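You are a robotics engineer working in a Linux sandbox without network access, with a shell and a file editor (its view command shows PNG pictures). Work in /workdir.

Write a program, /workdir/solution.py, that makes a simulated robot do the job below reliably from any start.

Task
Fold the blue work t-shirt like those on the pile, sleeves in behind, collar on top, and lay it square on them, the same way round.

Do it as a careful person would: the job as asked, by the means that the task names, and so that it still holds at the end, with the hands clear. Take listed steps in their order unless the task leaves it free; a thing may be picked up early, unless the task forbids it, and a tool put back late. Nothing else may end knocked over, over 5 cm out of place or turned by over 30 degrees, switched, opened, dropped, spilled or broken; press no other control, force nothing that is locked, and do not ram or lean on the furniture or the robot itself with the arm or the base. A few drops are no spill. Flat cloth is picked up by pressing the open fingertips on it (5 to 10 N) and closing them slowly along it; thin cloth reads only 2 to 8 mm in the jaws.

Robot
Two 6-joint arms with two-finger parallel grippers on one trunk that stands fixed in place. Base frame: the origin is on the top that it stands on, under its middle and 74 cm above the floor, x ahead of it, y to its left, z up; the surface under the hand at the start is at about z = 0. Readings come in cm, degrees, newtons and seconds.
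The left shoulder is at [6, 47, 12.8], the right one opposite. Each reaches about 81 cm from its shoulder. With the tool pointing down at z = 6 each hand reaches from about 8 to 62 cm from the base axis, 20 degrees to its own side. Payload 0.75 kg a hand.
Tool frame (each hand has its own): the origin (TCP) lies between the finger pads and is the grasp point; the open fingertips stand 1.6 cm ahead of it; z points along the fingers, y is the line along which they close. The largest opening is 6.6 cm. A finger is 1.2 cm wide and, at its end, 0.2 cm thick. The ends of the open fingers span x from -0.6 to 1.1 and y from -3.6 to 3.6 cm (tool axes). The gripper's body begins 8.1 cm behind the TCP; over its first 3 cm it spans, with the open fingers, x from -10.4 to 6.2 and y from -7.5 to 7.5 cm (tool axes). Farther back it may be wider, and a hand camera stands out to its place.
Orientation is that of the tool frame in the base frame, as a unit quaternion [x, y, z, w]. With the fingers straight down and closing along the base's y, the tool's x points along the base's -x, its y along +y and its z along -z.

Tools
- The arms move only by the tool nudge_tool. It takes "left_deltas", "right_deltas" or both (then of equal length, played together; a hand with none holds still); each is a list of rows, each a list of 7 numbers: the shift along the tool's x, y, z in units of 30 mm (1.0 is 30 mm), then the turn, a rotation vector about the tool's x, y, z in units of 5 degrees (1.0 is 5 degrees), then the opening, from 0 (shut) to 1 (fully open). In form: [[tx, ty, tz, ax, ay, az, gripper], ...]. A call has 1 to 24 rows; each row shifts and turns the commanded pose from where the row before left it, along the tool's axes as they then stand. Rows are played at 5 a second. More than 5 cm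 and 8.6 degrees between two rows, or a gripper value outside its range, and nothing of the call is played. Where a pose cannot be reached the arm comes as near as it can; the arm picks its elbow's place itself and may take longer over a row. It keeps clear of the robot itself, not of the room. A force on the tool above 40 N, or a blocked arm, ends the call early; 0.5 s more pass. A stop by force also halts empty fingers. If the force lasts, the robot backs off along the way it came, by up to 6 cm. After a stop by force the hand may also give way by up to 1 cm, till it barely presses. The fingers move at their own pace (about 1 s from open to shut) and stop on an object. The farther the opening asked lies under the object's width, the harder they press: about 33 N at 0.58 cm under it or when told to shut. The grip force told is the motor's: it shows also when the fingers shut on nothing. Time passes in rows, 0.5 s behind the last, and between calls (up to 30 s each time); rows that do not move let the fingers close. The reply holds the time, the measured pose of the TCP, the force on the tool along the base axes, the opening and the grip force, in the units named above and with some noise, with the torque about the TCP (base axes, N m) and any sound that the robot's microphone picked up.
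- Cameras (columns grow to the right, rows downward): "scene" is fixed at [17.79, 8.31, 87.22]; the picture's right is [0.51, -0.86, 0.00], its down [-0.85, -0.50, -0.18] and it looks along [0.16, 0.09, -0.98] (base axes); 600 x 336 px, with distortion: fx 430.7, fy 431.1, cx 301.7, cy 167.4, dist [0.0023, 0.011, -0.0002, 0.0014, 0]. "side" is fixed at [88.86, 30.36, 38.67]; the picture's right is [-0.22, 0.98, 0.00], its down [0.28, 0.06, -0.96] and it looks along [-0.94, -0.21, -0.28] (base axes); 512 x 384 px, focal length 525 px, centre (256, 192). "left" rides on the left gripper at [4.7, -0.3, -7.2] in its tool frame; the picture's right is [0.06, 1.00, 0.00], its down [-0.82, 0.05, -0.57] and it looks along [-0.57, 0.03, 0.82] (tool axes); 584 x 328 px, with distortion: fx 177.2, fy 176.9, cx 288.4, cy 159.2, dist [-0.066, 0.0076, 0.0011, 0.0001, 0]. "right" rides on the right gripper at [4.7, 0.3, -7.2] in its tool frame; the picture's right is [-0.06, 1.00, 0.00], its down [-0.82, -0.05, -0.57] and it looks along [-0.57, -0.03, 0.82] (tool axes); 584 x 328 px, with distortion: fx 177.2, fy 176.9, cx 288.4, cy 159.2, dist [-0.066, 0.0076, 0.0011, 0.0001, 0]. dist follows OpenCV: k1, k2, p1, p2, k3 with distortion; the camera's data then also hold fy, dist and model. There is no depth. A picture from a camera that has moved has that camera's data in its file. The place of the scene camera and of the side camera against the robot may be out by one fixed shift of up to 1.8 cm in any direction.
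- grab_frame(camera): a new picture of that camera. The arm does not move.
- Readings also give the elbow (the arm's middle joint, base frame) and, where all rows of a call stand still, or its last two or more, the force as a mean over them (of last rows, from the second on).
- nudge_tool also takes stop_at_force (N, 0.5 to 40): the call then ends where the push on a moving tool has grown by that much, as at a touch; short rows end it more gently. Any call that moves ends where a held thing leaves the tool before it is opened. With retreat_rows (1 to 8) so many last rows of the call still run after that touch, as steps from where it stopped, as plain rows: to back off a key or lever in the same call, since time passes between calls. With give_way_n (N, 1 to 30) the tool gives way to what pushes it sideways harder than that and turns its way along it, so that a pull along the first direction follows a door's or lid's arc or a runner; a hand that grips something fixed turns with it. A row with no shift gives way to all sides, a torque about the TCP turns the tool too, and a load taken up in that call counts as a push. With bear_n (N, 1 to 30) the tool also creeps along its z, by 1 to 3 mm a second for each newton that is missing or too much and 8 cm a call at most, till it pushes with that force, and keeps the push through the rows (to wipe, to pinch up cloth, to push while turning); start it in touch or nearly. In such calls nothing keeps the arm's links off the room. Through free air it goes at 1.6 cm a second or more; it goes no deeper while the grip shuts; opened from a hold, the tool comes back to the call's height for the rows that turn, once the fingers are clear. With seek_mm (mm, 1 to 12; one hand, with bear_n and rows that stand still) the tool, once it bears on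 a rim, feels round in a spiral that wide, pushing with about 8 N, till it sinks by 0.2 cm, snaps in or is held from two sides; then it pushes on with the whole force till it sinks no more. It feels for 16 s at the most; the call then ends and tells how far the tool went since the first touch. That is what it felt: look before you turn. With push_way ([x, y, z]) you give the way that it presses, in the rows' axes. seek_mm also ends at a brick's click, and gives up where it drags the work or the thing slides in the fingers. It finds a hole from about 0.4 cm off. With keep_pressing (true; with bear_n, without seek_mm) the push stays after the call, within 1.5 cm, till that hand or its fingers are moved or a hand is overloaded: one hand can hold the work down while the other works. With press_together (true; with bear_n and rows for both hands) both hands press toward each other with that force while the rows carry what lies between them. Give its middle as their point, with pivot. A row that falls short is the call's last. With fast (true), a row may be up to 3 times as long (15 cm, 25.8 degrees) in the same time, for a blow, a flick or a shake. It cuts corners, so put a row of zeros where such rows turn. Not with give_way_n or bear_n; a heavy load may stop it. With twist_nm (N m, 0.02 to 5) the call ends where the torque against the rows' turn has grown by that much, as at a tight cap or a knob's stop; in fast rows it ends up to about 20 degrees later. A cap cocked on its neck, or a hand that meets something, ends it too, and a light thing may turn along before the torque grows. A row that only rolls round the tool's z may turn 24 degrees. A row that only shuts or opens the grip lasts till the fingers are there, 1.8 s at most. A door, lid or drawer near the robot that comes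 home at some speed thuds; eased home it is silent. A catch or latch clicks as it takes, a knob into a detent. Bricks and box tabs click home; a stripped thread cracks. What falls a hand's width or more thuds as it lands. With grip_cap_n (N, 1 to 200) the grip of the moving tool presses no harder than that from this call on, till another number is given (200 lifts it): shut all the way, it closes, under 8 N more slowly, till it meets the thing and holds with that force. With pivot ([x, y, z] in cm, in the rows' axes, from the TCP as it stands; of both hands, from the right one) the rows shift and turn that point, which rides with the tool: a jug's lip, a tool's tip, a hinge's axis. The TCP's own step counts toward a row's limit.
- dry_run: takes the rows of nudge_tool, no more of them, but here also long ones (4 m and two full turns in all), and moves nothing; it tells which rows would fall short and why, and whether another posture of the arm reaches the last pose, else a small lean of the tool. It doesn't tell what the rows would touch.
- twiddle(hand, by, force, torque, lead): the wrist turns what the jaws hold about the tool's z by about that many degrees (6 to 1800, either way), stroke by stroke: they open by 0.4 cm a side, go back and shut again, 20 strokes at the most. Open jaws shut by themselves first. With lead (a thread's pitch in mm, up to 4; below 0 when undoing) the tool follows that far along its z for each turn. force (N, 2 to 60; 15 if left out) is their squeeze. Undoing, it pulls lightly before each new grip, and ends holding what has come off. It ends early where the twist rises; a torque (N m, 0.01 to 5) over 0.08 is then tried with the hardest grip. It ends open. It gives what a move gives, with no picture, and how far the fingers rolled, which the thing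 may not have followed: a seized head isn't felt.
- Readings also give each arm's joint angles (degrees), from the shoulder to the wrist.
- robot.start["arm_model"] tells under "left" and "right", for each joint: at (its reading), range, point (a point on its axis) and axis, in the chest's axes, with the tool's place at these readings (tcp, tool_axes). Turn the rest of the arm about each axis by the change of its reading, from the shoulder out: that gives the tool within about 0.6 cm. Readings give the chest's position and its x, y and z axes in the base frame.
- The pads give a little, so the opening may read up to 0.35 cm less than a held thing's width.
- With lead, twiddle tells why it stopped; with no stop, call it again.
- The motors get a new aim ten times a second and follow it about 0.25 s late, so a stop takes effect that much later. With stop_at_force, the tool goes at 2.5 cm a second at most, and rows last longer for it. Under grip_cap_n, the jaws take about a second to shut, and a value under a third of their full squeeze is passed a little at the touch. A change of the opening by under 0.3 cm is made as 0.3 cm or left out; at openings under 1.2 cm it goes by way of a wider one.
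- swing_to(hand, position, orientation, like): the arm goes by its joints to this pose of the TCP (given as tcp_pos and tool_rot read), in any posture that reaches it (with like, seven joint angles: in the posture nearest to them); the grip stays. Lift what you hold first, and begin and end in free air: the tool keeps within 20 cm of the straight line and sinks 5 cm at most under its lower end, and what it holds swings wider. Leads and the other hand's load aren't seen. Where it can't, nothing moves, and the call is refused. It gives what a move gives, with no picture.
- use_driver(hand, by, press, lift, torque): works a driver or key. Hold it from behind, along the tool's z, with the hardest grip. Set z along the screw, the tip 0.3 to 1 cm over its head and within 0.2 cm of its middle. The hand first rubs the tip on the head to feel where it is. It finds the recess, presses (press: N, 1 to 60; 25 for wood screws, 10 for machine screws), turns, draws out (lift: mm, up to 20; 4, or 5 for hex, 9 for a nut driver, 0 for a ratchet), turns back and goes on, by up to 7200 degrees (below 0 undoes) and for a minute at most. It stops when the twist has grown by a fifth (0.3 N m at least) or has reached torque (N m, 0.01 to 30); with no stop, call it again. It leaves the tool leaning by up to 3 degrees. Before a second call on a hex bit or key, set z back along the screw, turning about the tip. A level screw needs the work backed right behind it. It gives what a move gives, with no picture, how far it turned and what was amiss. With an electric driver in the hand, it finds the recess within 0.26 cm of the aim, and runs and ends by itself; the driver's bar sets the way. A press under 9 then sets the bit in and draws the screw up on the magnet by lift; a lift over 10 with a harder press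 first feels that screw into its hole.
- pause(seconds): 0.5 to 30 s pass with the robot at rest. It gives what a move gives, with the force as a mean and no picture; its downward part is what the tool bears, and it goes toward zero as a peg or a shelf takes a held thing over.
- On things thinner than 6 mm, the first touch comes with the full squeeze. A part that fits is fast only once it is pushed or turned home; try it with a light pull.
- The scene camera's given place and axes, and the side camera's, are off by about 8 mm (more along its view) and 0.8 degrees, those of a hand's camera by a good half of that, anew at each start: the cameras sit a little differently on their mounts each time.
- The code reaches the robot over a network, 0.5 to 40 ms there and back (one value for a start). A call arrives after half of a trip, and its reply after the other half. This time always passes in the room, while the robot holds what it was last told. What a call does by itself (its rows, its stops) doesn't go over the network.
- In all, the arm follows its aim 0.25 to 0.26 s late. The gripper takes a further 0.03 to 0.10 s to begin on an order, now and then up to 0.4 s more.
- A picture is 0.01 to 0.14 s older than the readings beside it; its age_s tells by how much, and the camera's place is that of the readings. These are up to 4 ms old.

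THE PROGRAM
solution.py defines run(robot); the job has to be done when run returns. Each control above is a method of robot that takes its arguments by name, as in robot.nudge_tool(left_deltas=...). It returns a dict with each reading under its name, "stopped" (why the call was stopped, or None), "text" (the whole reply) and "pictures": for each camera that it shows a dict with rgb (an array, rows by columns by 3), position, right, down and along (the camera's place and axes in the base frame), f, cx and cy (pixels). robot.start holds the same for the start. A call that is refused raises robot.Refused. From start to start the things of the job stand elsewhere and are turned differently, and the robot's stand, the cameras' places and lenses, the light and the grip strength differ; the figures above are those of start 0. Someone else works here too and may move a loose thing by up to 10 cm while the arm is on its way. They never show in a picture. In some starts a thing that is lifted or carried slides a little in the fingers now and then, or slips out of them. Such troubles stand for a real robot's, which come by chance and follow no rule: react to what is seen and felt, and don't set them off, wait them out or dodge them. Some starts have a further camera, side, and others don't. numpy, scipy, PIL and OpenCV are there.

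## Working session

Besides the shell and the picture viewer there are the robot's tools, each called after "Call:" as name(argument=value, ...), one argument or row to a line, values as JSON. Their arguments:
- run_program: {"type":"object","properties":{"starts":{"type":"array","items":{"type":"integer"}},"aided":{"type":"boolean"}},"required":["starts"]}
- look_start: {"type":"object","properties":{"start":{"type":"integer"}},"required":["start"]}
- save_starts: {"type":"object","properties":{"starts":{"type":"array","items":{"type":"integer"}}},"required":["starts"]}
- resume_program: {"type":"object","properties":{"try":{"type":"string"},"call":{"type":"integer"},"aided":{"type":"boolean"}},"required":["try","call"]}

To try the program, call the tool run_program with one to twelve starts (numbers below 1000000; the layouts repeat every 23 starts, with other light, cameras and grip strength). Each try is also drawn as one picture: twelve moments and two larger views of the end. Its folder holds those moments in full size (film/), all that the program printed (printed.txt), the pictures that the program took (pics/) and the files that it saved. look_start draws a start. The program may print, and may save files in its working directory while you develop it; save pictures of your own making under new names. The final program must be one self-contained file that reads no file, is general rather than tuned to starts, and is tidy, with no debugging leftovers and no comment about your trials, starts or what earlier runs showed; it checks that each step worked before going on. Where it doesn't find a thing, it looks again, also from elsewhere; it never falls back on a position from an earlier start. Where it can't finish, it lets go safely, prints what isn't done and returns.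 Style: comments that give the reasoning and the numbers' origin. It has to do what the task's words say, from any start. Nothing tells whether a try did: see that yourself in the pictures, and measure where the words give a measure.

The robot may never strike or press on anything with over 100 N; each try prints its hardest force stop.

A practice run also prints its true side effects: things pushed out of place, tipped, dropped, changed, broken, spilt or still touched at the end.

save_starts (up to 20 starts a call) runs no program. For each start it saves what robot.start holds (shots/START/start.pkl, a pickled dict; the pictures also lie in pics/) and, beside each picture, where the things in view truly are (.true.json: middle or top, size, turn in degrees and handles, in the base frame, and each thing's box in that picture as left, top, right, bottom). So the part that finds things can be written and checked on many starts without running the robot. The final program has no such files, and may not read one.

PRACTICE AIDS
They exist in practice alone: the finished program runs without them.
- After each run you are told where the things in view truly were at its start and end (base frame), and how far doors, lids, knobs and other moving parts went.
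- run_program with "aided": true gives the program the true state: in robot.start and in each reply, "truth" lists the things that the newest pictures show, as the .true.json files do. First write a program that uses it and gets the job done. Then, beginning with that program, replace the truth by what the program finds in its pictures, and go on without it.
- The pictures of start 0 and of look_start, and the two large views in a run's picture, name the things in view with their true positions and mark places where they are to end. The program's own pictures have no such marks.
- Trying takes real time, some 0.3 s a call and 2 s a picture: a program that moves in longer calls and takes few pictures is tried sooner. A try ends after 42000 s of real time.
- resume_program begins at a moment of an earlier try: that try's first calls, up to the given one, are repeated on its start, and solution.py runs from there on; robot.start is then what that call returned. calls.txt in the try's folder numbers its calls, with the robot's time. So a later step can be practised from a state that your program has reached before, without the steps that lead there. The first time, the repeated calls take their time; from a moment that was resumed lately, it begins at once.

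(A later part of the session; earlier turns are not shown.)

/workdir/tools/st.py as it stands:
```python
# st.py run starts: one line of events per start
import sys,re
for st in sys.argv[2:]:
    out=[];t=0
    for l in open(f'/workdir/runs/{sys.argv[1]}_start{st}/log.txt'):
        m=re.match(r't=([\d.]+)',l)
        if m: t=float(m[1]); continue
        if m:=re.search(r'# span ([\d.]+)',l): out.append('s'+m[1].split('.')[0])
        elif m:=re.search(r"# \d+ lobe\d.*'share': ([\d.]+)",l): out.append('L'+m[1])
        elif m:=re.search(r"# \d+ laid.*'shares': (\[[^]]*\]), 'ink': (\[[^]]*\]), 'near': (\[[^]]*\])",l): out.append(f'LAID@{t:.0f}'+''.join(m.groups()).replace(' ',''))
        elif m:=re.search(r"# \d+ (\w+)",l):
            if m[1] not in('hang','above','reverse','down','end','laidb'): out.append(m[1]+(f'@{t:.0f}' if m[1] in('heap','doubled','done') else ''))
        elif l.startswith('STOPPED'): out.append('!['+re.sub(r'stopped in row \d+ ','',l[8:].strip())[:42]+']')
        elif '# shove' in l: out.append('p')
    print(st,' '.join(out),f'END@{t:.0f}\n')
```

```bash
cd /workdir; cat src/vision.py src/sight.py src/shove.py src/dbg.py
```

```text
import cv2, numpy as np
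from scipy.optimize import least_squares
from scipy.spatial.transform import Rotation as Rot
from scipy import ndimage

UNSEEN, TABLE, CLOTH, BEYOND = 0, 1, 2, 3
PLATES = np.array([[6., 47.], [6., -47.]])
PLATE_HALF = 10.2
PX = 4.
MAP_X, MAP_Y = (-26., 82.), (-100., 100.)
GRID = np.stack(np.meshgrid(np.arange(*MAP_X, 1 / PX), np.arange(*MAP_Y, 1 / PX), indexing='ij'), -1)

def unit(v):
    v = np.asarray(v, float)
    return v / np.maximum(np.linalg.norm(v, axis=-1, keepdims=True), 1e-9)
def heading(deg):
    return np.stack([np.cos(np.radians(deg)), np.sin(np.radians(deg))], -1)
def angle(v):
    return float(np.degrees(np.arctan2(v[1], v[0])))
def cell(p):
    return (np.asarray(p, float)[..., :2] - [MAP_X[0], MAP_Y[0]]) * PX
def sample(image, p, order=0):
    return ndimage.map_coordinates(image, np.moveaxis(cell(p), -1, 0), order=order, mode='constant')

class View:
    def __init__(s, picture, side):
        s.flip = np.array([1., side, 1.])
        s.pos = np.array(picture['position'], float) * s.flip
        s.axes = np.array([picture[k] for k in ('right', 'down', 'along')], float) * s.flip
        s.focal = np.array([picture['f'], picture.get('fy', picture['f'])])
        s.centre = np.array([picture['cx'], picture['cy']])
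        s.dist = np.array(picture.get('dist', np.zeros(5)), float)
        rgb = cv2.GaussianBlur(np.asarray(picture['rgb'], np.float32), (0, 0), .7) + 3
        patch = s.read(rgb, GRID[cell([5, 0]).astype(int)[0]:cell([48, 0]).astype(int)[0]:4, 220:580:4], 0).reshape(-1, 3)
        patch = patch[patch.min(1) > 0]
        light = patch.sum(1)
        white = np.median(patch[light >= .8 * np.percentile(light, 95)], 0)
        s.rgb = rgb / white
        smooth = cv2.GaussianBlur(s.rgb, (0, 0), .8)
        blue, green = np.log(smooth[..., 2] / smooth[..., 0]), np.log(smooth[..., 1] / smooth[..., 0])
        light = s.rgb.mean(2)
        s.label = np.full(light.shape, UNSEEN, np.uint8)
        s.label[(blue < -.17) & (light > .15)] = BEYOND
        s.label[blue > .22] = CLOTH
        s.label[(blue > .22) & (green > .5)] = BEYOND
        s.label[(light > .64) & (np.abs(blue) < .17)] = TABLE
        s.edges = {k: s.outline(k) for k in (TABLE, CLOTH)}
    def mirror(s):
        s.pos, s.axes = s.pos * [1, -1, 1], s.axes * [1, -1, 1]
    def pixel(s, p, z):
        q = (np.concatenate([p[..., :2], np.full_like(p[..., :1], z)], -1) - s.pos) @ s.axes.T
        xy = q[..., :2] / np.maximum(q[..., 2:], 1e-3)
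        r = (xy * xy).sum(-1, keepdims=True)
        px = xy * (1 + s.dist[0] * r + s.dist[1] * r * r) * s.focal + s.centre
        return np.where(r < 6, px, -99).astype(np.float32)
    def read(s, image, p, z, how=cv2.INTER_LINEAR):
        return cv2.remap(image, s.pixel(p, z), None, how)
    def rays(s, px):
        K = np.array([[s.focal[0], 0, s.centre[0]], [0, s.focal[1], s.centre[1]], [0, 0, 1]])
        xy = cv2.undistortPoints(px.reshape(-1, 1, 2).astype(float), K, s.dist).reshape(-1, 2)
        return np.c_[xy, np.ones(len(xy))]
    def outline(s, kind):
        """Border of one kind: ray of each point, ray of a neighbour along the border and outside it, and what lies outside"""
        soft = cv2.GaussianBlur((s.label == kind).astype(np.float32), (0, 0), 1.2)
        gx, gy = cv2.Sobel(soft, cv2.CV_32F, 1, 0, scale=1 / 8), cv2.Sobel(soft, cv2.CV_32F, 0, 1, scale=1 / 8)
        inside = (soft > .5).astype(np.uint8)
        rim = inside > cv2.erode(inside, np.ones((3, 3), np.uint8))
        rim[:4], rim[-4:], rim[:, :4], rim[:, -4:] = 0, 0, 0, 0
        v, u = np.nonzero(rim & (np.hypot(gx, gy) > .15))
        if not len(v): v, u = np.array([5]), np.array([5])
        g = np.c_[gx[v, u], gy[v, u]]
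        out = -unit(g)
        px = np.c_[u, v] + out * ((soft[v, u] - .5) / np.maximum(np.linalg.norm(g, axis=1), .1))[:, None]
        beyond = ndimage.map_coordinates(s.label, (px + 3.5 * out).T[::-1], order=0, mode='nearest')
        return s.rays(px), s.rays(px + out[:, ::-1] * [1, -1]), s.rays(px + out), beyond
    def ground(s, rays, z, nudge=np.zeros(6)):
        d = rays @ s.axes @ Rot.from_rotvec(np.radians(nudge[:3])).as_matrix().T
        o = s.pos + nudge[3:]
        return o[:2] + d[:, :2] * ((o[2] - z) / np.maximum(-d[:, 2], .05))[:, None]
    def border(s, kind, z, nudge=np.zeros(6)):
        rays, along, out, beyond = s.edges[kind]
        p = s.ground(rays, z, nudge)
        t = unit(s.ground(along, z, nudge) - p)
        n = t[:, ::-1] * [1, -1]
        return p, n * np.sign(((s.ground(out, z, nudge) - p) * n).sum(1))[:, None], beyond
    def settle(s, nudge):
        s.axes, s.pos = s.axes @ Rot.from_rotvec(np.radians(nudge[:3])).as_matrix().T, s.pos + nudge[3:]

SIDES = np.array([[1., 0], [-1, 0], [0, 1], [0, -1]])
SIDE_FROM = (44., 0., 40., 40.)
OCTAGON = heading(np.array([-135., -90, -45, 0, 45, 90, 135]))

def mode(values, width):
    v = np.sort(values)
    count = np.searchsorted(v, v + width) - np.arange(len(v))
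    i = count.argmax()
    return float(np.median(v[i:i + count[i]])), int(count[i])

def register(views, spreads, table=None):
    """Correct the views' poses by the base plates and the table's edges."""
    fixed = table is not None
    table = np.array(table, float) if fixed else np.full(4, np.nan)
    x = np.zeros((len(views), 6))
    for gate in (6., 4., 2.5, 1.2, .7):
        found, seen = [], [[] for _ in SIDES]
        for i, v in enumerate(views):
            p, n, beyond = v.border(TABLE, .2, x[i])
            close = np.linalg.norm(p - v.pos[:2], axis=1) < 1.7 * v.pos[2]
            for centre in PLATES:
                for normal in OCTAGON:
                    d = p - centre
                    ok = close & (beyond == UNSEEN) & (n @ normal < -.95) & (np.abs(d @ [normal[1], -normal[0]]) < 3.2 + gate) & (np.abs(d @ normal - PLATE_HALF) < gate)
                    if ok.sum() >= 4:
                        middle, count = mode(d[ok] @ normal, 1.)
                        ok &= np.abs(d @ normal - middle) < .6
                        found.append((i, v.edges[TABLE][0][ok], normal, centre @ normal + PLATE_HALF, None, min(1, count / 15)))
            for k, normal in enumerate(SIDES):
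                ok = close & (beyond == BEYOND) & (n @ normal > .96) & (p @ normal > SIDE_FROM[k])
                if fixed:
                    ok &= np.abs(p @ normal - table[k]) < 2 * gate
                if ok.sum() >= 25:
                    middle, count = mode(p[ok] @ normal, gate)
                    ok &= np.abs(p @ normal - middle) < gate
                    if count >= 25:
                        found.append((i, v.edges[TABLE][0][ok], normal, None, k, 1.5))
                        seen[k].append(middle)
        if not fixed:
            table = np.array([np.median(m) if m else np.nan for m in seen])
        found = [(i, rays[::max(1, len(rays) // 25)], *rest) for i, rays, *rest in found]
        def residuals(z):
            nudges, sides = z[:-4].reshape(-1, 6), z[-4:]
            r = [((views[i].ground(rays, .2, nudges[i]) @ normal) - (at if k is None else sides[k])) * weight / .15 / np.sqrt(len(rays))
                 for i, rays, normal, at, k, weight in found]
            return np.concatenate(r + [(nudges / spreads).ravel(), (sides - np.nan_to_num(table)) * (20 if fixed else .01)])
        z = least_squares(residuals, np.r_[x.ravel(), np.nan_to_num(table)], loss='soft_l1', max_nfev=8).x
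        x = z[:-4].reshape(-1, 6)
        if not fixed:
            table = np.where(np.isnan(table), np.nan, z[-4:])
    for v, nudge in zip(views, x):
        v.settle(nudge)
    for i, v in enumerate(views):
        v.nudge = x[i]
        v.marks = (sum(f[0] == i and f[4] is None for f in found), sum(f[0] == i and f[4] is not None for f in found))
    return table
SCENE_SPREAD = np.array([.7, .7, .7, 1.2, 1.2, 1.6])
HAND_SPREAD = np.array([3., 3., 3., .6, .6, .6])
from vision import *

class Outline:
    """A closed pattern outline as points 1 cm apart with outward normals. Axes: across the shirt, and toward its collar."""
    def __init__(s, half):
        half = np.array(half, float) * [1, -1]
        s.corners = np.r_[half, half[::-1] * [-1, 1]]
        points, normals = [], []
        for a, b in zip(s.corners, np.roll(s.corners, -1, 0)):
            n = int(round(np.linalg.norm(b - a)))
            points += [a + (b - a) * (k + .5) / n for k in range(n)]
            normals += [unit(b - a)[::-1] * [-1, 1]] * n
        s.points, s.normals = np.array(points), np.array(normals)
        s.u, s.v = s.points[:, 0], -s.points[:, 1]

TOP = [(0, 1.8), (4, 1.4), (7.3, 0), (8.8, 1.6)]
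LENGTH, HALF_BODY, HALF_FOLDED, FOLDED_LENGTH = 65., 23.5, 14., 35.4
SHIRT = Outline(TOP + [(20.3, 6), (36.5, 17), (28, 28.5), (23.7, 25.5), (HALF_BODY, LENGTH)])
PILE = Outline(np.array(TOP + [(HALF_FOLDED, 4.2), (13.2, FOLDED_LENGTH)]) - [0, FOLDED_LENGTH / 2])
PILE_TOP = 5.9

def turned(p, deg):
    c, s = heading(deg)
    return np.asarray(p, float) @ np.array([[c, s], [-s, c]])
def placed(pose, p):
    return turned(p, pose[2]) + pose[:2]
def local(pose, p):
    return turned(np.asarray(p, float) - pose[:2], -pose[2])
def spot(pose, u, v):
    return placed(pose, [u, -v])
def wrap(deg, turn=360):
    return (deg + turn / 2) % turn - turn / 2
def mirrored(pose):
    return np.array([pose[0], -pose[1], wrap(180 - pose[2])])
def signed_distance(mask):
    inside, outside = (cv2.distanceTransform(m.astype(np.uint8), cv2.DIST_L2, 5) for m in (mask, ~mask))
    return cv2.GaussianBlur(np.where(mask, .5 - inside, outside - .5) / PX, (0, 0), 1.)
def filled(polygon):
    mask = np.zeros(GRID.shape[:2], np.uint8)
    cv2.fillPoly(mask, [np.round(cell(polygon)[:, ::-1] * 16).astype(np.int32)], 1, shift=4)
    return mask > 0
PILE_DISTANCE = signed_distance(filled(PILE.corners + [25, 0]))
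def from_pile(pose, p):
    q = cell(local(pose, p) + [25, 0])
    return ndimage.map_coordinates(PILE_DISTANCE, np.moveaxis(q, -1, 0), order=1, mode='nearest')

class Plan:
    """The cloth at one height, seen from above and merged from all views."""
    def __init__(s, views, table, z=.4, pile=None, hanging=False):
        s.views = views
        vote, weight, free = (np.zeros(GRID.shape[:2], np.float32) for _ in range(3))
        s.rgb, colour_weight = np.zeros((*GRID.shape[:2], 3), np.float32), vote + 1e-6
        for v in views:
            says = cv2.GaussianBlur(np.float32([0, -1, 1, -1])[v.label], (0, 0), .7)
            says = v.read(says, GRID, z)
            if pile is not None:
                rim = placed(pile, PILE.corners * 1.1)
                shadow = np.r_[rim, v.pos[:2] + (rim - v.pos[:2]) * v.pos[2] / (v.pos[2] - PILE_TOP - 1)]
                says[filled(cv2.convexHull(shadow.astype(np.float32))[:, 0])] = 0
            sharp = (v.focal[0] * v.pos[2] / (((GRID - v.pos[:2])**2).sum(-1) + v.pos[2]**2))**3
            vote, weight, free = vote + says * sharp, weight + np.abs(says) * sharp, np.minimum(free, says)
            s.rgb += v.read(v.rgb, GRID, z) * (np.abs(says) * sharp)[..., None]
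            colour_weight += np.abs(says) * sharp
        s.rgb /= colour_weight[..., None]
        far, _, left, right = np.nan_to_num(table, nan=99) - .7
        x, y = GRID[..., 0], GRID[..., 1]
        top = (x < min(far, 70)) & (x > 1.5) & (y < left) & (y > -right) & (np.hypot(x, y) > 5)
        s.known = top & (weight > .3)
        cloth = s.known & (vote > 0)
        if hanging:
            cloth &= free > -.5
        cloth = ndimage.binary_fill_holes(cv2.morphologyEx(cloth.astype(np.uint8), cv2.MORPH_OPEN, np.ones((3, 3), np.uint8)))
        parts, count = ndimage.label(cloth)
        sizes = np.bincount(parts.ravel(), minlength=2)[1:] / PX**2
        s.cloth = np.isin(parts, 1 + np.flatnonzero(sizes > max(15, .15 * sizes.max())))
        s.known |= s.cloth
        s.area = s.cloth.sum() / PX**2
        s.evidence = np.where(s.cloth, 1., np.where(s.known, -1., 0.)).astype(np.float32)
        nearest = ndimage.distance_transform_edt(~s.known, return_distances=False, return_indices=True)
        s.distance = signed_distance(s.cloth[tuple(nearest)]).clip(-99, 99)
        s.slope = np.gradient(cv2.GaussianBlur(s.distance, (0, 0), 2.), 1 / PX)
        s.trusted = cv2.erode(s.known.astype(np.uint8), np.ones((3, 3), np.uint8))

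    def search(s, points, normals, turns, anchor=None, solid=None):
        """Pose at which cloth lies just inside the given outline points and none just outside."""
        step, reach = int(PX), int(np.linalg.norm(points, axis=1).max()) + 5
        coarse = cv2.GaussianBlur(s.evidence, (0, 0), 2.)[::step, ::step]
        best = -np.inf, None
        for turn in turns:
            kernel = np.zeros((2 * reach + 1,) * 2, np.float32)
            for offset in (-3, -1.2, 1.2, 3):
                np.add.at(kernel, tuple(np.round(turned(points + offset * normals, turn) + reach).astype(int).T), -np.sign(offset) / 4 / len(points))
            if solid is not None:
                np.add.at(kernel, tuple(np.round(turned(solid, turn) + reach).astype(int).T), 1 / len(solid))
            score = cv2.filter2D(coarse, -1, kernel, borderType=cv2.BORDER_CONSTANT)
            if anchor is not None:
                point, at, slack = anchor
                score -= .1 * (np.linalg.norm(GRID[::step, ::step] + turned(point, turn) - at, axis=-1) / slack)**2
            i = np.unravel_index(score.argmax(), score.shape)
            if score[i] > best[0]:
                best = score[i], np.r_[GRID[::step, ::step][i], turn]
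        return best[1]

    def fit(s, points, normals, pose, weights=1.):
        """Refine a pose; also gives the share of the points in view that lie within 1 cm of the cloth's edge."""
        pose, middle = np.array(pose, float), np.average(points, 0, np.ones(len(points)) * weights)
        for gate in (3, 3, 2, 2, 1.5, 1, 1, .7, .7, .7):
            p, n, pivot = placed(pose, points), turned(normals, pose[2]), placed(pose, middle)
            miss, seen = sample(s.distance, p, 1), sample(s.trusted, p) * weights
            facing = (np.stack([sample(g, p, 1) for g in s.slope], -1) * n).sum(1) > .6
            w = seen * facing / (1 + (miss / gate)**2)**2
            arm = p - pivot
            J = np.c_[n, np.radians(arm[:, 0] * n[:, 1] - arm[:, 1] * n[:, 0])]
            move = np.linalg.solve(J.T @ (J * w[:, None]) + np.diag([.5, .5, .02]), -J.T @ (w * miss))
            pose[2] += move[2]
            pose[:2] = pivot + move[:2] - turned(middle, pose[2])
        return pose, float((seen * facing * (np.abs(miss) < 1)).sum() / max(seen.sum(), .6 * np.sum(np.ones(len(points)) * weights)))

    def fit_near(s, outline, pose, u, v, radius):
        return s.fit(outline.points, outline.normals, pose, np.exp(-(np.hypot(outline.u - u, outline.v - v) / radius)**4))

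    def fit_part(s, part, pose):
        return s.fit(SHIRT.points[part], SHIRT.normals[part], pose)

    def traces(s, pose, part):
        """Share of a part of the pattern that lies within 1 cm of an edge in view."""
        p = placed(pose, SHIRT.points[part])
        return float((sample(s.trusted, p) * (np.abs(sample(s.distance, p, 1)) < 1)).mean())

    def rim(s, start, direction):
        """Where the cloth ends, going from start in this direction (degrees): the median of three rays 1 cm apart."""
        steps = np.arange(0, 60, .1)
        rays = start + np.arange(-1, 2)[:, None, None] * heading(direction + 90) + steps[:, None] * heading(direction)
        outside = sample(s.distance, rays, 1) >= 0
        outside[:, -1] = True
        return start + np.median(steps[outside.argmax(1)]) * heading(direction)

    def ink(s, within):
        """Places of the white and of the yellow lettering."""
        red, blue = s.rgb[..., 0], s.rgb[..., 2]
        inked = within & (red > 1.6 * np.median(red[within]))
        yellow = inked & (red > 1.15 * blue)
        return GRID[inked & (blue > 1.25 * np.median(blue[within]))], GRID[yellow]

def find_pile(views, table, guess=None, top=PILE_TOP):
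    plan = Plan(views, table, top)
    solid = np.mgrid[-12:12.1:2, -14:16.1:2].reshape(2, -1).T * [1, -1]
    if guess is None:
        pose = plan.search(PILE.points, PILE.normals, range(0, 360, 6), solid=solid)
        white, yellow = plan.ink(plan.cloth & (from_pile(pose, GRID) < -4))
        if len(white) and len(yellow) and local(pose, white.mean(0))[1] < local(pose, yellow.mean(0))[1]:
            pose[2] += 180
    else:
        pose = plan.search(PILE.points, PILE.normals, guess[2] + np.arange(-48, 49, 6), (np.zeros(2), guess[:2], 10), solid)
    for gate in (4, 2, 1.2):
        rims, weights = [], []
        for v in views:
            rays, _, _, beyond = v.edges[TABLE]
            p = np.stack([v.ground(rays, z) for z in np.linspace(.6, top - .4, 4)])
            ok = (np.abs(from_pile(pose, p).min(0)) < gate) & (beyond == CLOTH)
            rims.append(p[:, ok])
            weights.append(np.full(ok.sum(), v.focal[0] / np.linalg.norm(v.pos - [*pose[:2], 0]) / 5))
        rims, weights = np.concatenate(rims, 1), np.concatenate(weights)
        if len(weights) < 40:
            return None
        pose = least_squares(lambda q: from_pile(q, rims).min(0) * weights, pose, loss='cauchy', f_scale=.4, diff_step=1e-3, x_scale=[1, 1, 4]).x
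    pose[2] = wrap(pose[2])
    inside = sample(plan.evidence, placed(pose, solid))
    return pose if (inside > 0).mean() > .25 and (inside < 0).mean() < .17 else None
from arms import *
from scipy.spatial import cKDTree

GYRATION = 178.
FACES = np.array([14.2, 18.4, 14.2, 18.4])
SHOVES = np.array([[(face, offset, skew, length) for length in range(0, 43, 2)]
                   for face, most in enumerate((11, 9, 11, 2)) for offset in (-11, -9, -5, -2, 0, 2, 5, 9, 11) if abs(offset) <= most
                   for skew in (-18, -9, 0, 9, 18)], float)
RIM = np.array([(14.5 * a, 19 * b) for a in np.linspace(-1, 1, 6) for b in np.linspace(-1, 1, 7) if max(abs(a), abs(b)) == 1])

def shoved(pose, shove, share=1.):
    """The pile's pose after this share of a shove, the point that is touched, and the inward direction there."""
    face, offset, skew, length = np.moveaxis(shove, -1, 0)
    depth = FACES[face.astype(int)]
    turn = np.degrees(-(depth * np.sin(np.radians(skew)) + offset * np.cos(np.radians(skew))) / GYRATION * length * share)
    inward = pose[2] + 90 * face
    middle = pose[:2] + (length * share * np.sinc(turn / 360))[..., None] * heading(inward + skew + turn / 2)
    touch = middle - depth[..., None] * heading(inward + turn) + offset[..., None] * heading(inward + turn + 90)
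    return np.concatenate([middle, (pose[2] + turn)[..., None]], -1), touch, inward + turn

def misfit(pose, goal, slack):
    return np.abs(wrap(pose - goal) / slack).max(-1)

class Route:
    """What it costs, in shoves, to take the pile from anywhere to one goal."""
    def __init__(s, goal, slack, table, from_cloth, lean):
        s.goal, s.slack, s.lean, s.edges = goal, slack, lean, np.nan_to_num(table, nan=99)
        mast, plates = np.linalg.norm(GRID, axis=-1), np.min([radius(h, GRID) for h in BOTH], 0)
        s.pile_room = np.min([from_cloth - 1, mast - 7.5, plates - 12.5], 0).astype(np.float32)
        s.hand_room = np.min([from_cloth - 4.5, mast - 11, plates - 19], 0).astype(np.float32)
        s.limit = np.minimum(s.edges - [13, 9, 14, 14], [50, 99, max(57, goal[1] + 3), 99])
        s.tightest = min(0, sample(s.pile_room, placed(goal, RIM)).min() - 1)
        last = s.moves(goal, -1)[0]
        last[:, 3] *= 1.3
        before = np.concatenate([s.moves(node[:3], -1)[0] + [0, 0, 0, node[3]] for node in s.thinned(last, [3, 3, 12])] + [last])
        s.tree = cKDTree(s.scaled(np.r_[[[*goal, 1]], last, s.thinned(before, [1, 1, 4])]))

    @staticmethod
    def thinned(nodes, cell_size):
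        nodes = nodes[np.argsort(nodes[:, 3])]
        return nodes[np.unique(np.round(nodes[:, :3] / cell_size) @ [1e6, 1e3, 1], return_index=True)[1]]

    def scaled(s, nodes):
        return np.c_[wrap(nodes[:, :3] - s.goal) / [1, 1, 4], nodes[:, 3]]

    def moves(s, pose, sense, lenient=0.):
        """The shoves that start (sense 1) or end (-1) at this pose: their other ends and costs, the shoves, and the hands that can do them."""
        def room(image, p):
            q = cell(p).astype(np.float32)[..., ::-1]
            return cv2.remap(image, q.reshape(len(q), -1, 2).copy(), None, cv2.INTER_NEAREST).reshape(q.shape[:-1])
        now, touch, inward = shoved(pose, SHOVES, sense)
        into, across = heading(inward), heading(now[..., 2])[..., None, :]
        clear = room(s.pile_room, now[..., None, :2] + RIM[:, :1] * across + RIM[:, 1:] * across[..., ::-1] * [-1, 1]).min(-1)
        hand = touch - 3 * into
        wrist = touch - (1 + HAND * np.sin(np.radians(s.lean))) * into
        free = (clear > min(s.tightest, clear[0, 0] - .5) - lenient) & (room(s.hand_room, hand) > -lenient / 2) & (room(s.hand_room, wrist) > -1.5)
        free &= (now[..., :2] @ SIDES.T < np.maximum(s.limit, SIDES @ pose[:2] + 1) + lenient).all(-1)
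        free &= (touch @ SIDES.T + 3.3 * np.abs(into[..., ::-1] @ SIDES.T) < s.edges - .5).all(-1)
        able = []
        for h in BOTH:
            outward = (unit(wrist - SHOULDER[h][:2]) * into).sum(-1).clip(0, 1)
            able.append(free & (radius(h, wrist) < 57 + 6 * outward + lenient / 2) & ((hand[..., 0] > 12) | (hand[..., 1] * SIGN[h] > 0)))
        able = np.logical_and.accumulate(able, -1)
        ok = able.any(0) & (SHOVES[..., 3] > 0)
        _, _, skew, length = SHOVES[ok].T
        return np.c_[now[ok], 1 + .008 * length + .0006 * np.abs(skew) * (length + 10)], SHOVES[ok], able[:, ok].T

    def next_shove(s, pose, barred=()):
        """The best shove from here and the hand for it; None if none helps."""
        def to_go(ends):
            near = misfit(ends[:, :3], s.goal, s.slack)
            return np.minimum(s.tree.query(s.scaled(ends * [1, 1, 1, 0]), p=1)[0], np.where(near < .9, 2.5 * near**2, np.inf))
        best = np.inf, None
        for lenient in (0, 2):
            ends, shoves, able = s.moves(pose, 1, lenient)
            if len(ends):
                costs = ends[:, 3] + to_go(ends) + .5 * lenient + 9 * np.isin(shoves[:, 0], barred)
                k = costs.argmin()
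                if costs[k] < best[0]:
                    touch = shoved(pose, shoves[k], .5)[1]
                    best = costs[k], (shoves[k], min((h for h, ok in zip(BOTH, able[k]) if ok), key=lambda h: radius(h, touch)))
        return best[1]
import time, os, pickle, numpy as np, cv2
import sight as S
LOG=open('log.txt','a',buffering=1); T0=time.time()
try: ST=int(os.getcwd().split('start')[-1].split('_')[0])
except ValueError: ST=0
LOOKS=[]
def log(*a): LOG.write(' '.join(map(str,a))+'\n')
def rr(v,n=1): return np.round(np.array(v,float),n).tolist()
def log_move(s,hands,n):
    L=s.last
    log(f"t={L['time']} w={time.time()-T0:.0f} n={n}", *[f"{h}{rr(s.pose[h][[0,1,2,3]])} t{np.degrees(np.arccos(np.clip(-s.rot[h].apply([0,0,1])[2],-1,1))):.0f} e{rr(s.at(h)-s.pose[h][:3])} F{rr(s.mirror(L[s.name[h]+'_contact_force']),0)} o{s.opening(h)}" for h in hands])
    ex=[l for l in L['text'].split('\n') if l.strip() and (not l.startswith(('left','right','time','chest','stops so')) or 'reach' in l)]
    if ex: log('    >>',ex)
def remember(job,replies):
    tr={}
    for r in replies:
        for t in r.get('truth',[]):
            if t['name'].startswith('blue'): tr['tee']=t
            elif t['name'].startswith('folded'): tr['slab%d'%min(2,t['centre'][2]//2)]=t
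    LOOKS.append(dict(cams=[list(r['pictures'])[0] for r in replies],side=job.arms.side,truth=tr,table=job.table,pile=job.pile,pose={h:q.copy() for h,q in job.arms.pose.items()},tag=None))
    pickle.dump(LOOKS,open('looks.pkl','wb'))
    if 'tee' in tr: t=tr['tee']; log('  # truth',{k:t[k] for k in ('centre','own_corners','neck','lies_open','top_z','corners') if k in t})
    if len(replies)>1: log('  # slabs',job.arms.side,[tr[k]['centre']+[tr[k].get('yaw')] for k in sorted(tr) if k!='tee'])
def draw(plan,lines=(),dots=(),truth=None,side=1):
    im=np.clip(plan.rgb*300,0,255).astype(np.uint8)[:,:,::-1].copy(); im=cv2.resize(im,None,fx=2,fy=2,interpolation=cv2.INTER_CUBIC)
    C=lambda p:(S.cell(np.array(p,float))[...,::-1]*2+.5).round().astype(np.int32)
    for x in range(0,70,10):
        for y in range(-80,81,10): cv2.circle(im,tuple(C([x,y]).tolist()),3 if x*y==0 else 1,(90,90,90),-1)
    for l,c in zip(lines,[(0,0,255),(0,200,0),(0,160,255),(255,0,255)]*3): cv2.polylines(im,[C(l)],False,c,1,cv2.LINE_AA)
    for d in dots: cv2.circle(im,tuple(C(d).tolist()),4,(0,255,255),-1)
    if truth and 'tee' in truth:
        for k in truth['tee']['own_corners']+[truth['tee']['neck']]: cv2.circle(im,tuple(C([k[0],k[1]*side]).tolist()),3,(255,0,255),-1)
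    return im[::-1,::-1]
def note(tag,plan,lines=(),dots=(),**kw):
    L=LOOKS[-1]; L['tag']=tag; pickle.dump(LOOKS,open('looks.pkl','wb'))
    log('  #',len(LOOKS)-1,tag,{k:rr(v,2) for k,v in kw.items()},'area',round(plan.area),'dots',rr(dots))
    cv2.imwrite(f'v{len(LOOKS)-1:02d}_{tag}.jpg',draw(plan,lines,dots,L['truth'],L['side']))
def snap(job,tag,cams=('scene','side')):
    rs=[]
    for c in cams:
        try: rs.append(job.robot.grab_frame(camera=c))
        except job.robot.Refused: pass
    remember(job,rs); LOOKS[-1]['tag']=tag; pickle.dump(LOOKS,open('looks.pkl','wb')); log('  #',len(LOOKS)-1,tag)
def robot_time(job): return job.arms.last['time']
```

```bash
cd /workdir; sed -n 345,372p src/job.py; python3 tools/st.py 025 69 70 71 72 73 76 78 81 82 86 87 91 2>&1 | cut -c1-900
```

```text
        a, by_sleeve, stale = s.arms, False, False
        while True:
            s.mind_time()
            span = s.take_tail()
            if span < DIAGONAL or stale:
                a.release([N], up=4)
                s.mirror()
                by_sleeve = stale = False
                continue
            if by_sleeve:
                s.mirror()
            shoulder, chest_up = s.trail(span)
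            if shoulder is None:
                tip = s.free_tip()
                by_sleeve, stale = tip is not None, tip is None
                if by_sleeve:
                    s.lift(P, tip)
                continue
            span, by_sleeve = s.hang_by_side({P: shoulder}), False
            if span and not chest_up:
                span = s.change_sides(span, surely=False)
            if span:
                return s.lay(span)

    def mind_time(s):
        if s.arms.last['time'] > PATIENCE:
            raise Stopped('the shirt has not come to lie flat in time')

69 heap@4 tail ![(right hand): the held thing left the tool] tail ![(right hand): the held thing left the tool] tail s75 L1.86 L0.0 s58 LAID@108[0.49,0.71][][-19.9,-22.5] LAID@108[1.0,1.0][-0.87,-18.18][-20.6,-21.6] tuck doubled@135 p p doubled@159 ready far far done@195 p p p p p final END@247

70 p heap@18 tail s69 L0.0 L0.0 sleeve tail s75 L2.0 L0.0 s60 LAID@118[1.0,1.0][-1.62,-17.09][-20.2,-21.1] tuck doubled@142 p p p doubled@174 ready ![a row fell short] p p p LAID@220[0.69,0.0][][-23.7,-23.9] heap@220 tail s72 L0.0 L0.0 sleeve tail tail s63 tail s75 L0.0 L0.0 sleeve ![the shirt has not come to lie flat in time] END@331

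71 p p heap@29 tail s74 L1.87 L0.0 s55 other LAID@90[0.84,1.0][2.8,-16.47][-19.0,-21.5] tuck doubled@114 p p p doubled@144 ready ![a row fell short] p ![push (right hand): the force on the tool p] p p LAID@184[0.74,0.0][][-21.0,-21.6] heap@184 tail s76 L0.0 L1.91 s63 other s63 LAID@272[1.0,1.0][-0.34,-15.75][-20.1,-21.4] tuck doubled@294 p p doubled@315 ready far far far done@368 ![flaw the shirt is not square with the one ] END@368

72 p p heap@27 tail s74 L0.0 L0.0 sleeve tail tail s64 tail s74 L1.95 L0.0 s55 other LAID@153[1.0,1.0][0.52,-23.75][-18.8,-19.2] side s55 other s62 LAID@197[0.97,0.97][-0.14,-16.57][-19.5,-20.6] tuck doubled@222 p p p doubled@250 ready ![(left hand): the force on the tool passed ] p p p p LAID@301[0.64,0.0][][-23.4,-23.4] ![the shirt has not come to lie flat in time] END@301

73 heap@4 tail s64 tail s68 ![(left hand): the held thing left the tool;] tail s64 tail s73 L0.0 L0.0 sleeve tail s74 L0.0 L0.0 sleeve tail s73 L0.0 L0.0 sleeve tail s69 L0.0 L0.0 sleeve tail s73 L0.0 L0.0 sleeve ![the shirt has not come to lie flat in time] END@308

76 p heap@15 tail s74 L0.0 L0.0 sleeve tail tail s69 L0.0 L0.0 sleeve tail s76 L1.87 L0.0 s63 other s57 LAID@187[0.88,0.88][5.54,-20.67][-14.9,-19.7] side s59 other s62 LAID@238[0.98,0.73][-0.53,-17.39][-20.2,-21.6] LAID@238[0.71,0.8][][-19.3,-23.6] tuck doubled@264 p p p doubled@296 ready far far done@332 END@332

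78 p p heap@29 tail s74 L0.0 L0.0 sleeve tail s75 L1.82 L0.0 s63 LAID@134[1.0,1.0][-0.92,-16.58][-20.9,-22.6] tuck doubled@154 p p doubled@177 ready ![a row fell short] p p p LAID@224[0.66,0.0][][-23.7,-25.2] heap@224 tail s73 L0.0 L1.78 s62 other s62 LAID@308[1.0,1.0][-1.22,-16.12][-21.3,-23.1] tuck doubled@332 p p p doubled@363 ready ![a row fell short] END@367

81 p p heap@29 tail s74 L1.9 L0.0 s55 LAID@88[0.97,1.0][-0.46,-17.66][-20.8,-22.0] tuck doubled@112 p p p doubled@144 ready far far far done@196 p p ![push (right hand): the force on the tool p] p p p p p final END@257

82 p p heap@25 tail tail s46 tail s74 L1.78 L0.0 s55 other s59 LAID@137[0.95,0.76][5.71,-18.88][-17.3,-20.6] LAID@137[0.4,0.76][][-19.1,-22.3] heap@137 tail s73 L0.0 L0.0 sleeve tail s75 L1.66 L0.0 s64 tail s75 L0.0 L0.0 sleeve tail s69 L0.0 L0.0 sleeve ![the shirt has not come to lie flat in time] END@316

86 p p heap@24 tail s74 L1.91 L0.0 s59 other s63 LAID@106[1.0,1.0][-0.35,-16.0][-20.0,-21.4] tuck doubled@125 p p p doubled@157 ready far far done@193 ![flaw the shirt is not square with the one ] p p p heap@250 tail tail s55 tail s74 L1.72 L0.0 s63 LAID@334[1.0,1.0][-0.45,-16.79][-15.8,-14.3] ![the shirt has not come to lie flat in time] END@334

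87 p p heap@25 tail s74 L1.82 L0.0 s55 other LAID@90[0.98,1.0][-0.28,-17.0][-21.0,-23.3] tuck doubled@110 p p p doubled@137 ready far far done@172 p p p ![push (left hand): the force on the tool pa] p p final END@220

91 p p heap@28 tail s73 L1.81 L0.0 s55 other s60 LAID@109[0.98,1.0][-1.32,-16.96][-20.3,-21.2] tuck doubled@128 p p p doubled@160 ready ![a row fell short] p p p p LAID@218[0.62,0.0][][-24.1,-22.6] heap@218 tail s69 L0.0 L0.0 sleeve tail tail s68 L0.0 L0.0 sleeve ![the shirt has not come to lie flat in time] END@310
```

```bash
cd /workdir; for s in 70 71 78 91 72; do echo == $s; grep -n -A7 "ready" keep/025_start$s/log.txt | cut -c1-420 | head -22; done
```

```text
== 70
121:  # 13 ready {'pose': [38.15, -4.02, -22.6], 'pile': [38.16, 27.35, 0.36], 'neck': [38.12, 45.03, -0.04], 'printed': [38.14, 45.02, -0.14]} area 2526 dots [[21.2, -7.8], [12.5, -28.8]]
122-t=177.9 w=2337 n=20 P[21.2, -7.8, 1.2, -112.6] t12 e[0.4, 0.3, 1.2] F[1.0, -2.0, 4.0] o6.29 N[12.5, -28.8, 1.6, 67.4] t18 e[0.3, -0.3, 1.7] F[-1.0, -1.0, 5.0] o6.29
123-    >> ["right hand out of reach, approached as far as the arm can: row 10 (row 10: the arm would meet the robot's body; short by 0.3 cm and 1.0 degrees)"]
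124-STOPPED a row fell short 
125-t=179.6 w=2364 n=5 P[21.9, -6.8, 6.4, -112.6] t0 e[-0.3, 0.2, -2.2] F[2.0, -12.0, -5.0] o2.9
126-t=181.9 w=2398 n=9 P[30.0, 50.0, 40.0, -90.0] t4 e[-0.1, 0.1, -0.9] F[-7.0, 1.0, -8.0] o6.61
127-t=183.6 w=2422 n=6 N[12.1, -30.6, 7.0, 67.8] t0 e[-0.2, -0.2, -0.4] F[1.0, -1.0, -7.0] o2.93
128-t=185.4 w=2423 n=6 N[30.0, -50.0, 40.0, 90.0] t4 e[-0.3, 0.2, -0.3] F[-6.0, -1.0, -9.0] o6.61
== 71
106:  # 12 ready {'pose': [36.38, -2.82, -18.98], 'pile': [36.64, 24.73, 2.6], 'neck': [35.87, 42.54, 3.67], 'printed': [35.88, 42.57, 3.94]} area 2497 dots [[19.6, -8.0], [12.4, -28.9]]
107-t=148.4 w=1551 n=20 P[19.6, -8.0, 1.2, -109.0] t12 e[0.4, -0.3, 1.5] F[-2.0, 6.0, 18.0] o6.24 N[12.4, -28.9, 1.6, 71.0] t18 e[-0.0, -0.1, 1.5] F[-1.0, -2.0, 5.0] o6.29
108-    >> ["left hand out of reach, approached as far as the arm can: row 11 (row 11: the arm would meet the robot's body; short by 1.2 cm and 5.0 degrees)"]
109-STOPPED a row fell short 
110-t=150.4 w=1600 n=5 P[20.2, -7.4, 6.6, -108.6] t0 e[-0.2, 0.7, -3.7] F[1.0, -6.0, -6.0] o3.02
111-t=152.8 w=1643 n=9 P[30.0, 50.0, 40.0, -90.0] t4 e[0.7, -0.5, -0.4] F[-6.0, 0.0, -10.0] o6.6
112-t=154.5 w=1671 n=6 N[11.8, -30.5, 6.8, 70.8] t0 e[-0.2, -0.4, -0.5] F[1.0, -0.0, -6.0] o2.91
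113-t=156.2 w=1672 n=6 N[30.0, -50.0, 40.0, 90.0] t4 e[-0.3, -0.1, -0.7] F[-5.0, 1.0, -9.0] o6.6
--
232:  # 24 ready {'pose': [42.25, -3.76, -26.4], 'pile': [35.65, 23.94, -7.95], 'neck': [38.57, 41.43, -8.52], 'printed': [38.69, 41.42, -8.66]} area 2491 dots [[24.3, -8.0], [13.8, -29.1]]
233-t=323.4 w=3380 n=20 P[24.3, -8.0, 1.2, -116.4] t12 e[-0.0, -0.5, 1.3] F[1.0, -3.0, 9.0] o0.49 N[13.8, -29.1, 1.6, 63.6] t18 e[0.2, 0.8, 0.6] F[-4.0, -4.0, 13.0] o0.36
234-t=325.0 w=3402 n=5 P[24.6, -7.5, 4.1, -116.4] t12 e[-0.2, -0.1, -1.2] F[3.0, -8.0, -7.0] o2.99
235-t=329.8 w=3469 n=13 P[23.2, -10.3, 1.0, -116.4] t12 e[-0.0, -0.5, 1.5] F[-7.0, 16.0, 5.0] o0.88
236-  # hold 0.88 0.36 [-14.2, -14.3] [-14.2, -35.3]
237-  # lay 0 False (8, 36) [0.8, -3.5]
238-   clipped P [32.4, -14.1, 56.0] [32.1, -13.4, 55.5]
239-t=335.6 w=3551 n=28 P[30.4, 29.7, 56.9, -110.3] t50 e[-0.6, 0.3, 0.0] F[5.0, -6.0, 14.0] o0.78 N[22.7, 8.8, 56.9, 69.7] t87 e[0.2, -0.3, -0.5] F[-1.0, -8.0, -6.0] o0.36
== 78
123:  # 13 ready {'pose': [39.64, -7.11, -26.41], 'pile': [38.76, 25.8, 4.24], 'neck': [37.61, 43.36, 3.53], 'printed': [37.65, 43.33, 3.36]} area 2527 dots [[23.8, -7.1], [12.4, -30.0]]
124-t=181.1 w=2217 n=20 P[23.8, -7.1, 1.2, -116.4] t12 e[0.1, 0.3, 2.7] F[0.0, -1.0, 4.0] o6.3 N[12.4, -30.0, 1.7, 63.6] t20 e[0.2, -0.3, 3.6] F[1.0, 1.0, 4.0] o6.3
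125-    >> ["right hand out of reach, approached as far as the arm can: row 9 (row 9: the arm would meet the robot's body; short by 0.3 cm and 0.0 degrees)"]
126-STOPPED a row fell short 
127-t=182.9 w=2228 n=5 P[24.2, -6.1, 7.8, -116.5] t0 e[-0.1, 0.2, -2.3] F[0.0, -0.0, -4.0] o3.0
128-t=185.2 w=2229 n=9 P[30.0, 50.0, 40.0, -90.0] t4 e[-0.3, 0.2, -1.7] F[-6.0, -0.0, -8.0] o6.59
129-t=187.0 w=2237 n=6 N[11.8, -31.9, 8.7, 63.4] t0 e[0.0, -0.2, -1.0] F[1.0, -1.0, -7.0] o3.0
130-t=188.7 w=2238 n=6 N[30.0, -50.0, 40.0, 90.0] t4 e[0.2, 0.1, -1.1] F[-6.0, 1.0, -9.0] o6.6
--
255:  # 26 ready {'pose': [42.11, -5.24, -26.33], 'pile': [37.99, 24.2, 6.71], 'neck': [35.62, 42.19, 6.97], 'printed': [35.54, 42.29, 7.03]} area 2517 dots [[24.2, -9.5], [13.7, -30.7]]
256-t=366.8 w=3855 n=20 P[24.2, -9.5, 1.2, -116.3] t12 e[-0.0, 0.1, 3.0] F[0.0, -1.0, 4.0] o6.3 N[13.7, -30.7, 1.7, 63.7] t20 e[0.1, 0.4, 3.4] F[2.0, 0.0, 3.0] o6.28
257-    >> ["right hand out of reach, approached as far as the arm can: row 9 (row 9: the arm would meet the robot's body; short by 0.5 cm and 0.0 degrees)"]
258-STOPPED a row fell short 
== 91
114:  # 12 ready {'pose': [39.73, -6.42, -27.02], 'pile': [36.65, 26.58, -1.71], 'neck': [37.41, 44.18, -2.2], 'printed': [37.47, 44.16, -2.33]} area 2477 dots [[23.5, -7.0], [11.8, -29.9]]
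115-t=164.7 w=1790 n=20 P[23.5, -7.0, 1.2, -117.0] t12 e[0.1, 0.1, 2.3] F[1.0, -2.0, 4.0] o6.25 N[11.8, -29.9, 1.7, 63.0] t22 e[0.1, 0.0, 3.6] F[-0.0, 0.0, 6.0] o6.31
116-    >> ["right hand out of reach, approached as far as the arm can: row 9 (row 9: the arm would meet the robot's body; short by 0.9 cm and 0.0 degrees)"]
117-STOPPED a row fell short 
118-t=166.2 w=1803 n=5 P[23.9, -6.3, 7.4, -116.8] t0 e[-0.1, 0.3, -2.1] F[1.0, -4.0, -5.0] o2.94
119-t=168.6 w=1805 n=9 P[30.0, 50.0, 40.0, -90.0] t4 e[0.3, 0.5, -1.0] F[-6.0, -0.0, -9.0] o6.59
120-t=170.3 w=1814 n=6 N[11.0, -31.5, 8.7, 62.7] t0 e[0.0, -0.4, -0.6] F[0.0, -1.0, -7.0] o3.0
121-t=172.0 w=1816 n=6 N[30.0, -50.0, 40.0, 90.0] t4 e[0.2, 0.4, -0.5] F[-7.0, 1.0, -10.0] o6.59
== 72
178:  # 19 ready {'pose': [37.84, -2.96, -22.42], 'pile': [36.01, 23.9, 2.75], 'neck': [34.89, 41.67, 3.28], 'printed': [34.82, 41.69, 3.41]} area 2438 dots [[20.5, -7.8], [11.8, -28.8]]
179-t=255.3 w=3158 n=20 P[20.5, -7.8, 1.2, -112.4] t12 e[-0.1, -0.1, 0.4] F[2.0, -5.0, 3.0] o4.05 N[11.8, -28.8, 1.5, 67.6] t0 e[0.1, 0.9, 0.7] F[-3.0, -3.0, 5.0] o4.06
180-    >> ['stopped in row 14 (left hand): the force on the tool passed its limit at 40 N (the readings are from after the stop); the commanded pose is now the measured one']
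181-STOPPED stopped in row 14 (left hand): the force on the tool passed its limit at 40 N (the readings are from after the stop); the commanded pose is now the measured one 
182-t=256.9 w=3191 n=5 P[20.7, -7.2, 5.5, -112.3] t0 e[0.1, 0.3, -1.4] F[1.0, -2.0, -6.0] o2.81
183-t=259.2 w=3232 n=9 P[30.0, 50.0, 40.0, -90.0] t4 e[-0.9, 0.4, -0.5] F[-7.0, -0.0, -12.0] o6.6
184-t=260.7 w=3258 n=5 N[11.8, -28.1, 6.2, 68.2] t0 e[0.0, -0.4, -0.5] F[1.0, 1.0, -5.0] o2.81
185-t=262.4 w=3267 n=6 N[30.0, -50.0, 40.0, 90.0] t4 e[-0.5, -0.2, -0.6] F[-5.0, 0.0, -8.0] o6.6
```

```bash
cd /workdir; for d in keep/02[2345]_start*; do grep -A1 " ready " $d/log.txt | grep "^t=" | sed "s#^#${d:5} #" | sed 's/w=[0-9]* //' | cut -c1-200; done; grep -h "force on the tool" keep/02[2345]_start*/log.txt | grep STOPPED | cut -c1-100 | sort | uniq -c | sort -rn | head -20
```

```text
023_start103 t=252.1 n=20 P[18.6, -9.5, 1.2, -107.6] t12 e[0.3, -0.3, 0.7] F[-1.0, 5.0, 10.0] o0.79 N[12.4, -29.0, 1.5, 72.4] t0 e[0.3, 0.2, 0.5] F[1.0, 2.0, 10.0] o0.68
023_start24 t=340.3 n=20 P[21.2, -7.8, 1.2, -114.3] t12 e[0.5, -0.4, 0.8] F[2.0, -6.0, 12.0] o0.51 N[12.3, -27.6, 1.5, 65.7] t0 e[0.3, 0.3, 0.5] F[-0.0, -3.0, 10.0] o0.65
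023_start25 t=294.1 n=20 P[23.4, -6.6, 1.2, -114.5] t12 e[0.4, -0.3, 1.1] F[-4.0, 8.0, 12.0] o0.39 N[13.7, -28.0, 1.5, 65.5] t0 e[0.4, 0.3, 0.5] F[-1.0, 0.0, 8.0] o0.7
023_start27 t=192.1 n=20 P[22.9, -10.0, 1.2, -114.3] t12 e[-0.1, -0.4, 0.5] F[3.0, -11.0, 7.0] o0.37 N[13.4, -31.0, 1.5, 65.7] t0 e[0.2, 0.4, 0.6] F[1.0, -0.0, 7.0] o0.66
023_start37 t=165.9 n=20 P[17.1, -9.9, 1.2, -105.8] t12 e[0.4, -0.4, 1.3] F[-0.0, 6.0, 9.0] o1.02 N[11.7, -29.2, 1.5, 74.2] t0 e[0.3, 0.4, 0.5] F[-0.0, -2.0, 13.0] o0.46
023_start39 t=200.6 n=20 P[19.6, -9.5, 1.2, -107.8] t12 e[0.4, -0.5, 1.1] F[-3.0, 6.0, 9.0] o0.53 N[12.8, -30.9, 1.6, 72.2] t0 e[-0.2, 0.5, 0.4] F[-2.0, -3.0, 10.0] o0.68
023_start40 t=236.2 n=20 P[19.6, -7.1, 1.2, -110.8] t12 e[0.7, -0.2, 1.3] F[-2.0, 6.0, 14.0] o0.65 N[12.1, -26.7, 1.5, 69.2] t0 e[0.1, -0.0, 0.5] F[-0.0, -1.0, 13.0] o0.68
023_start41 t=267.9 n=19 P[28.8, -5.9, 1.2, -122.0] t12 e[0.6, -0.2, 1.0] F[1.0, -2.0, 10.0] o0.41 N[14.9, -28.2, 1.5, 58.0] t0 e[0.2, 0.6, 0.6] F[-1.0, 1.0, 14.0] o0.42
024_start47 t=175.8 n=20 P[22.4, -6.1, 1.2, -114.6] t12 e[0.3, -0.4, 1.0] F[0.0, -2.0, 13.0] o0.76 N[12.3, -28.1, 1.5, 65.4] t0 e[0.6, 0.1, 0.5] F[2.0, -0.0, 24.0] o0.81
024_start48 t=152.7 n=20 P[18.3, -8.9, 1.2, -107.1] t12 e[-0.0, -0.2, 1.3] F[-2.0, 8.0, 9.0] o0.62 N[11.9, -29.7, 1.5, 72.9] t0 e[0.2, 0.5, 0.5] F[-1.0, -1.0, 15.0] o0.62
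024_start55 t=186.5 n=20 P[26.5, -6.1, 1.2, -118.6] t12 e[0.1, -0.5, 0.6] F[2.0, -8.0, 11.0] o0.52 N[14.0, -29.1, 1.5, 61.4] t0 e[0.3, 0.3, 0.4] F[2.0, 4.0, 10.0] o0.52
024_start56 t=302.0 n=20 P[24.7, -7.8, 1.2, -115.6] t12 e[0.4, -0.4, 0.8] F[-3.0, 6.0, 7.0] o0.7 N[13.9, -30.2, 1.5, 64.4] t0 e[0.3, 0.4, 0.4] F[1.0, -0.0, 8.0] o0.61
024_start58 t=150.0 n=19 P[21.6, -5.0, 1.2, -113.0] t12 e[0.5, 0.1, 0.9] F[3.0, -7.0, 14.0] o0.64 N[12.2, -27.2, 1.5, 67.0] t0 e[0.5, 0.6, 0.5] F[1.0, -2.0, 19.0] o0.48
024_start60 t=157.5 n=20 P[18.8, -7.1, 1.2, -110.4] t12 e[-0.1, -0.4, 1.1] F[3.0, -10.0, 11.0] o0.78 N[10.8, -28.7, 1.5, 69.6] t0 e[0.4, 0.9, 0.6] F[-1.0, 0.0, 19.0] o0.72
024_start62 t=147.8 n=20 P[24.6, -6.4, 1.2, -113.0] t12 e[0.4, -0.4, 1.1] F[-2.0, 4.0, 9.0] o0.7 N[14.5, -30.1, 1.5, 67.0] t0 e[0.1, 0.3, 0.4] F[2.0, 4.0, 4.0] o0.63
024_start62 t=459.5 n=20 P[23.6, -8.7, 1.2, -116.9] t12 e[-0.2, -0.7, 1.0] F[-5.0, 6.0, 11.0] o0.49 N[12.5, -30.5, 1.5, 63.1] t0 e[0.0, -0.4, 0.3] F[2.0, 3.0, 9.0] o0.63
025_start69 t=166.7 n=20 P[24.6, -8.3, 1.2, -115.7] t12 e[0.7, -0.6, 0.7] F[-1.0, 4.0, 2.0] o1.15 N[13.7, -30.8, 1.5, 64.3] t0 e[0.7, 0.3, 0.5] F[-1.0, -1.0, 3.0] o1.33
025_start70 t=177.9 n=20 P[21.2, -7.8, 1.2, -112.6] t12 e[0.4, 0.3, 1.2] F[1.0, -2.0, 4.0] o6.29 N[12.5, -28.8, 1.6, 67.4] t18 e[0.3, -0.3, 1.7] F[-1.0, -1.0, 5.0] o6.29
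025_start71 t=148.4 n=20 P[19.6, -8.0, 1.2, -109.0] t12 e[0.4, -0.3, 1.5] F[-2.0, 6.0, 18.0] o6.24 N[12.4, -28.9, 1.6, 71.0] t18 e[-0.0, -0.1, 1.5] F[-1.0, -2.0, 5.0] o6.29
025_start71 t=323.4 n=20 P[24.3, -8.0, 1.2, -116.4] t12 e[-0.0, -0.5, 1.3] F[1.0, -3.0, 9.0] o0.49 N[13.8, -29.1, 1.6, 63.6] t18 e[0.2, 0.8, 0.6] F[-4.0, -4.0, 13.0] o0.36
025_start72 t=255.3 n=20 P[20.5, -7.8, 1.2, -112.4] t12 e[-0.1, -0.1, 0.4] F[2.0, -5.0, 3.0] o4.05 N[11.8, -28.8, 1.5, 67.6] t0 e[0.1, 0.9, 0.7] F[-3.0, -3.0, 5.0] o4.06
025_start76 t=304.3 n=20 P[21.1, -7.7, 1.2, -112.4] t12 e[0.3, -0.6, 1.0] F[0.0, -2.0, 8.0] o0.73 N[11.7, -30.5, 1.6, 67.6] t0 e[0.3, 0.6, 0.5] F[-0.0, -3.0, 15.0] o0.42
025_start78 t=181.1 n=20 P[23.8, -7.1, 1.2, -116.4] t12 e[0.1, 0.3, 2.7] F[0.0, -1.0, 4.0] o6.3 N[12.4, -30.0, 1.7, 63.6] t20 e[0.2, -0.3, 3.6] F[1.0, 1.0, 4.0] o6.3
025_start78 t=366.8 n=20 P[24.2, -9.5, 1.2, -116.3] t12 e[-0.0, 0.1, 3.0] F[0.0, -1.0, 4.0] o6.3 N[13.7, -30.7, 1.7, 63.7] t20 e[0.1, 0.4, 3.4] F[2.0, 0.0, 3.0] o6.28
025_start81 t=157.0 n=20 P[21.2, -7.1, 1.2, -111.1] t12 e[0.0, -0.3, 1.0] F[-0.0, -2.0, 14.0] o0.65 N[13.2, -28.0, 1.5, 68.9] t0 e[0.4, 0.2, 0.5] F[-2.0, -4.0, 17.0] o0.87
025_start86 t=165.1 n=20 P[20.3, -7.0, 1.2, -111.1] t12 e[0.1, -0.5, 1.3] F[0.0, -2.0, 10.0] o0.63 N[12.1, -28.6, 1.6, 68.9] t18 e[0.0, -0.2, 0.8] F[-0.0, -5.0, 9.0] o0.46
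025_start87 t=144.7 n=20 P[20.9, -6.3, 1.2, -110.1] t12 e[0.5, -0.4, 1.2] F[-2.0, 5.0, 11.0] o0.59 N[13.1, -27.7, 1.6, 69.9] t17 e[0.4, 0.5, 0.7] F[-3.0, -9.0, 23.0] o0.65
025_start91 t=164.7 n=20 P[23.5, -7.0, 1.2, -117.0] t12 e[0.1, 0.1, 2.3] F[1.0, -2.0, 4.0] o6.25 N[11.8, -29.9, 1.7, 63.0] t22 e[0.1, 0.0, 3.6] F[-0.0, 0.0, 6.0] o6.31
      2 STOPPED push stopped in row 4 (left hand): the force on the tool passed its limit at 40 N (the readi
      1 STOPPED stopped in row 14 (left hand): the force on the tool passed its limit at 40 N (the readings 
      1 STOPPED stopped in row 13 (right hand): the force on the tool passed its limit at 42 N (the readings
      1 STOPPED push stopped in row 6 (right hand): the force on the tool passed its limit at 50 N (the read
      1 STOPPED push stopped in row 6 (right hand): the force on the tool passed its limit at 48 N (the read
      1 STOPPED push stopped in row 5 (left hand): the force on the tool passed its limit at 40 N (the readi
      1 STOPPED push stopped in row 22 (left hand): the force on the tool passed its limit at 40 N (the read
      1 STOPPED push stopped in row 19 (left hand): the force on the tool passed its limit at 40 N (the read
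```

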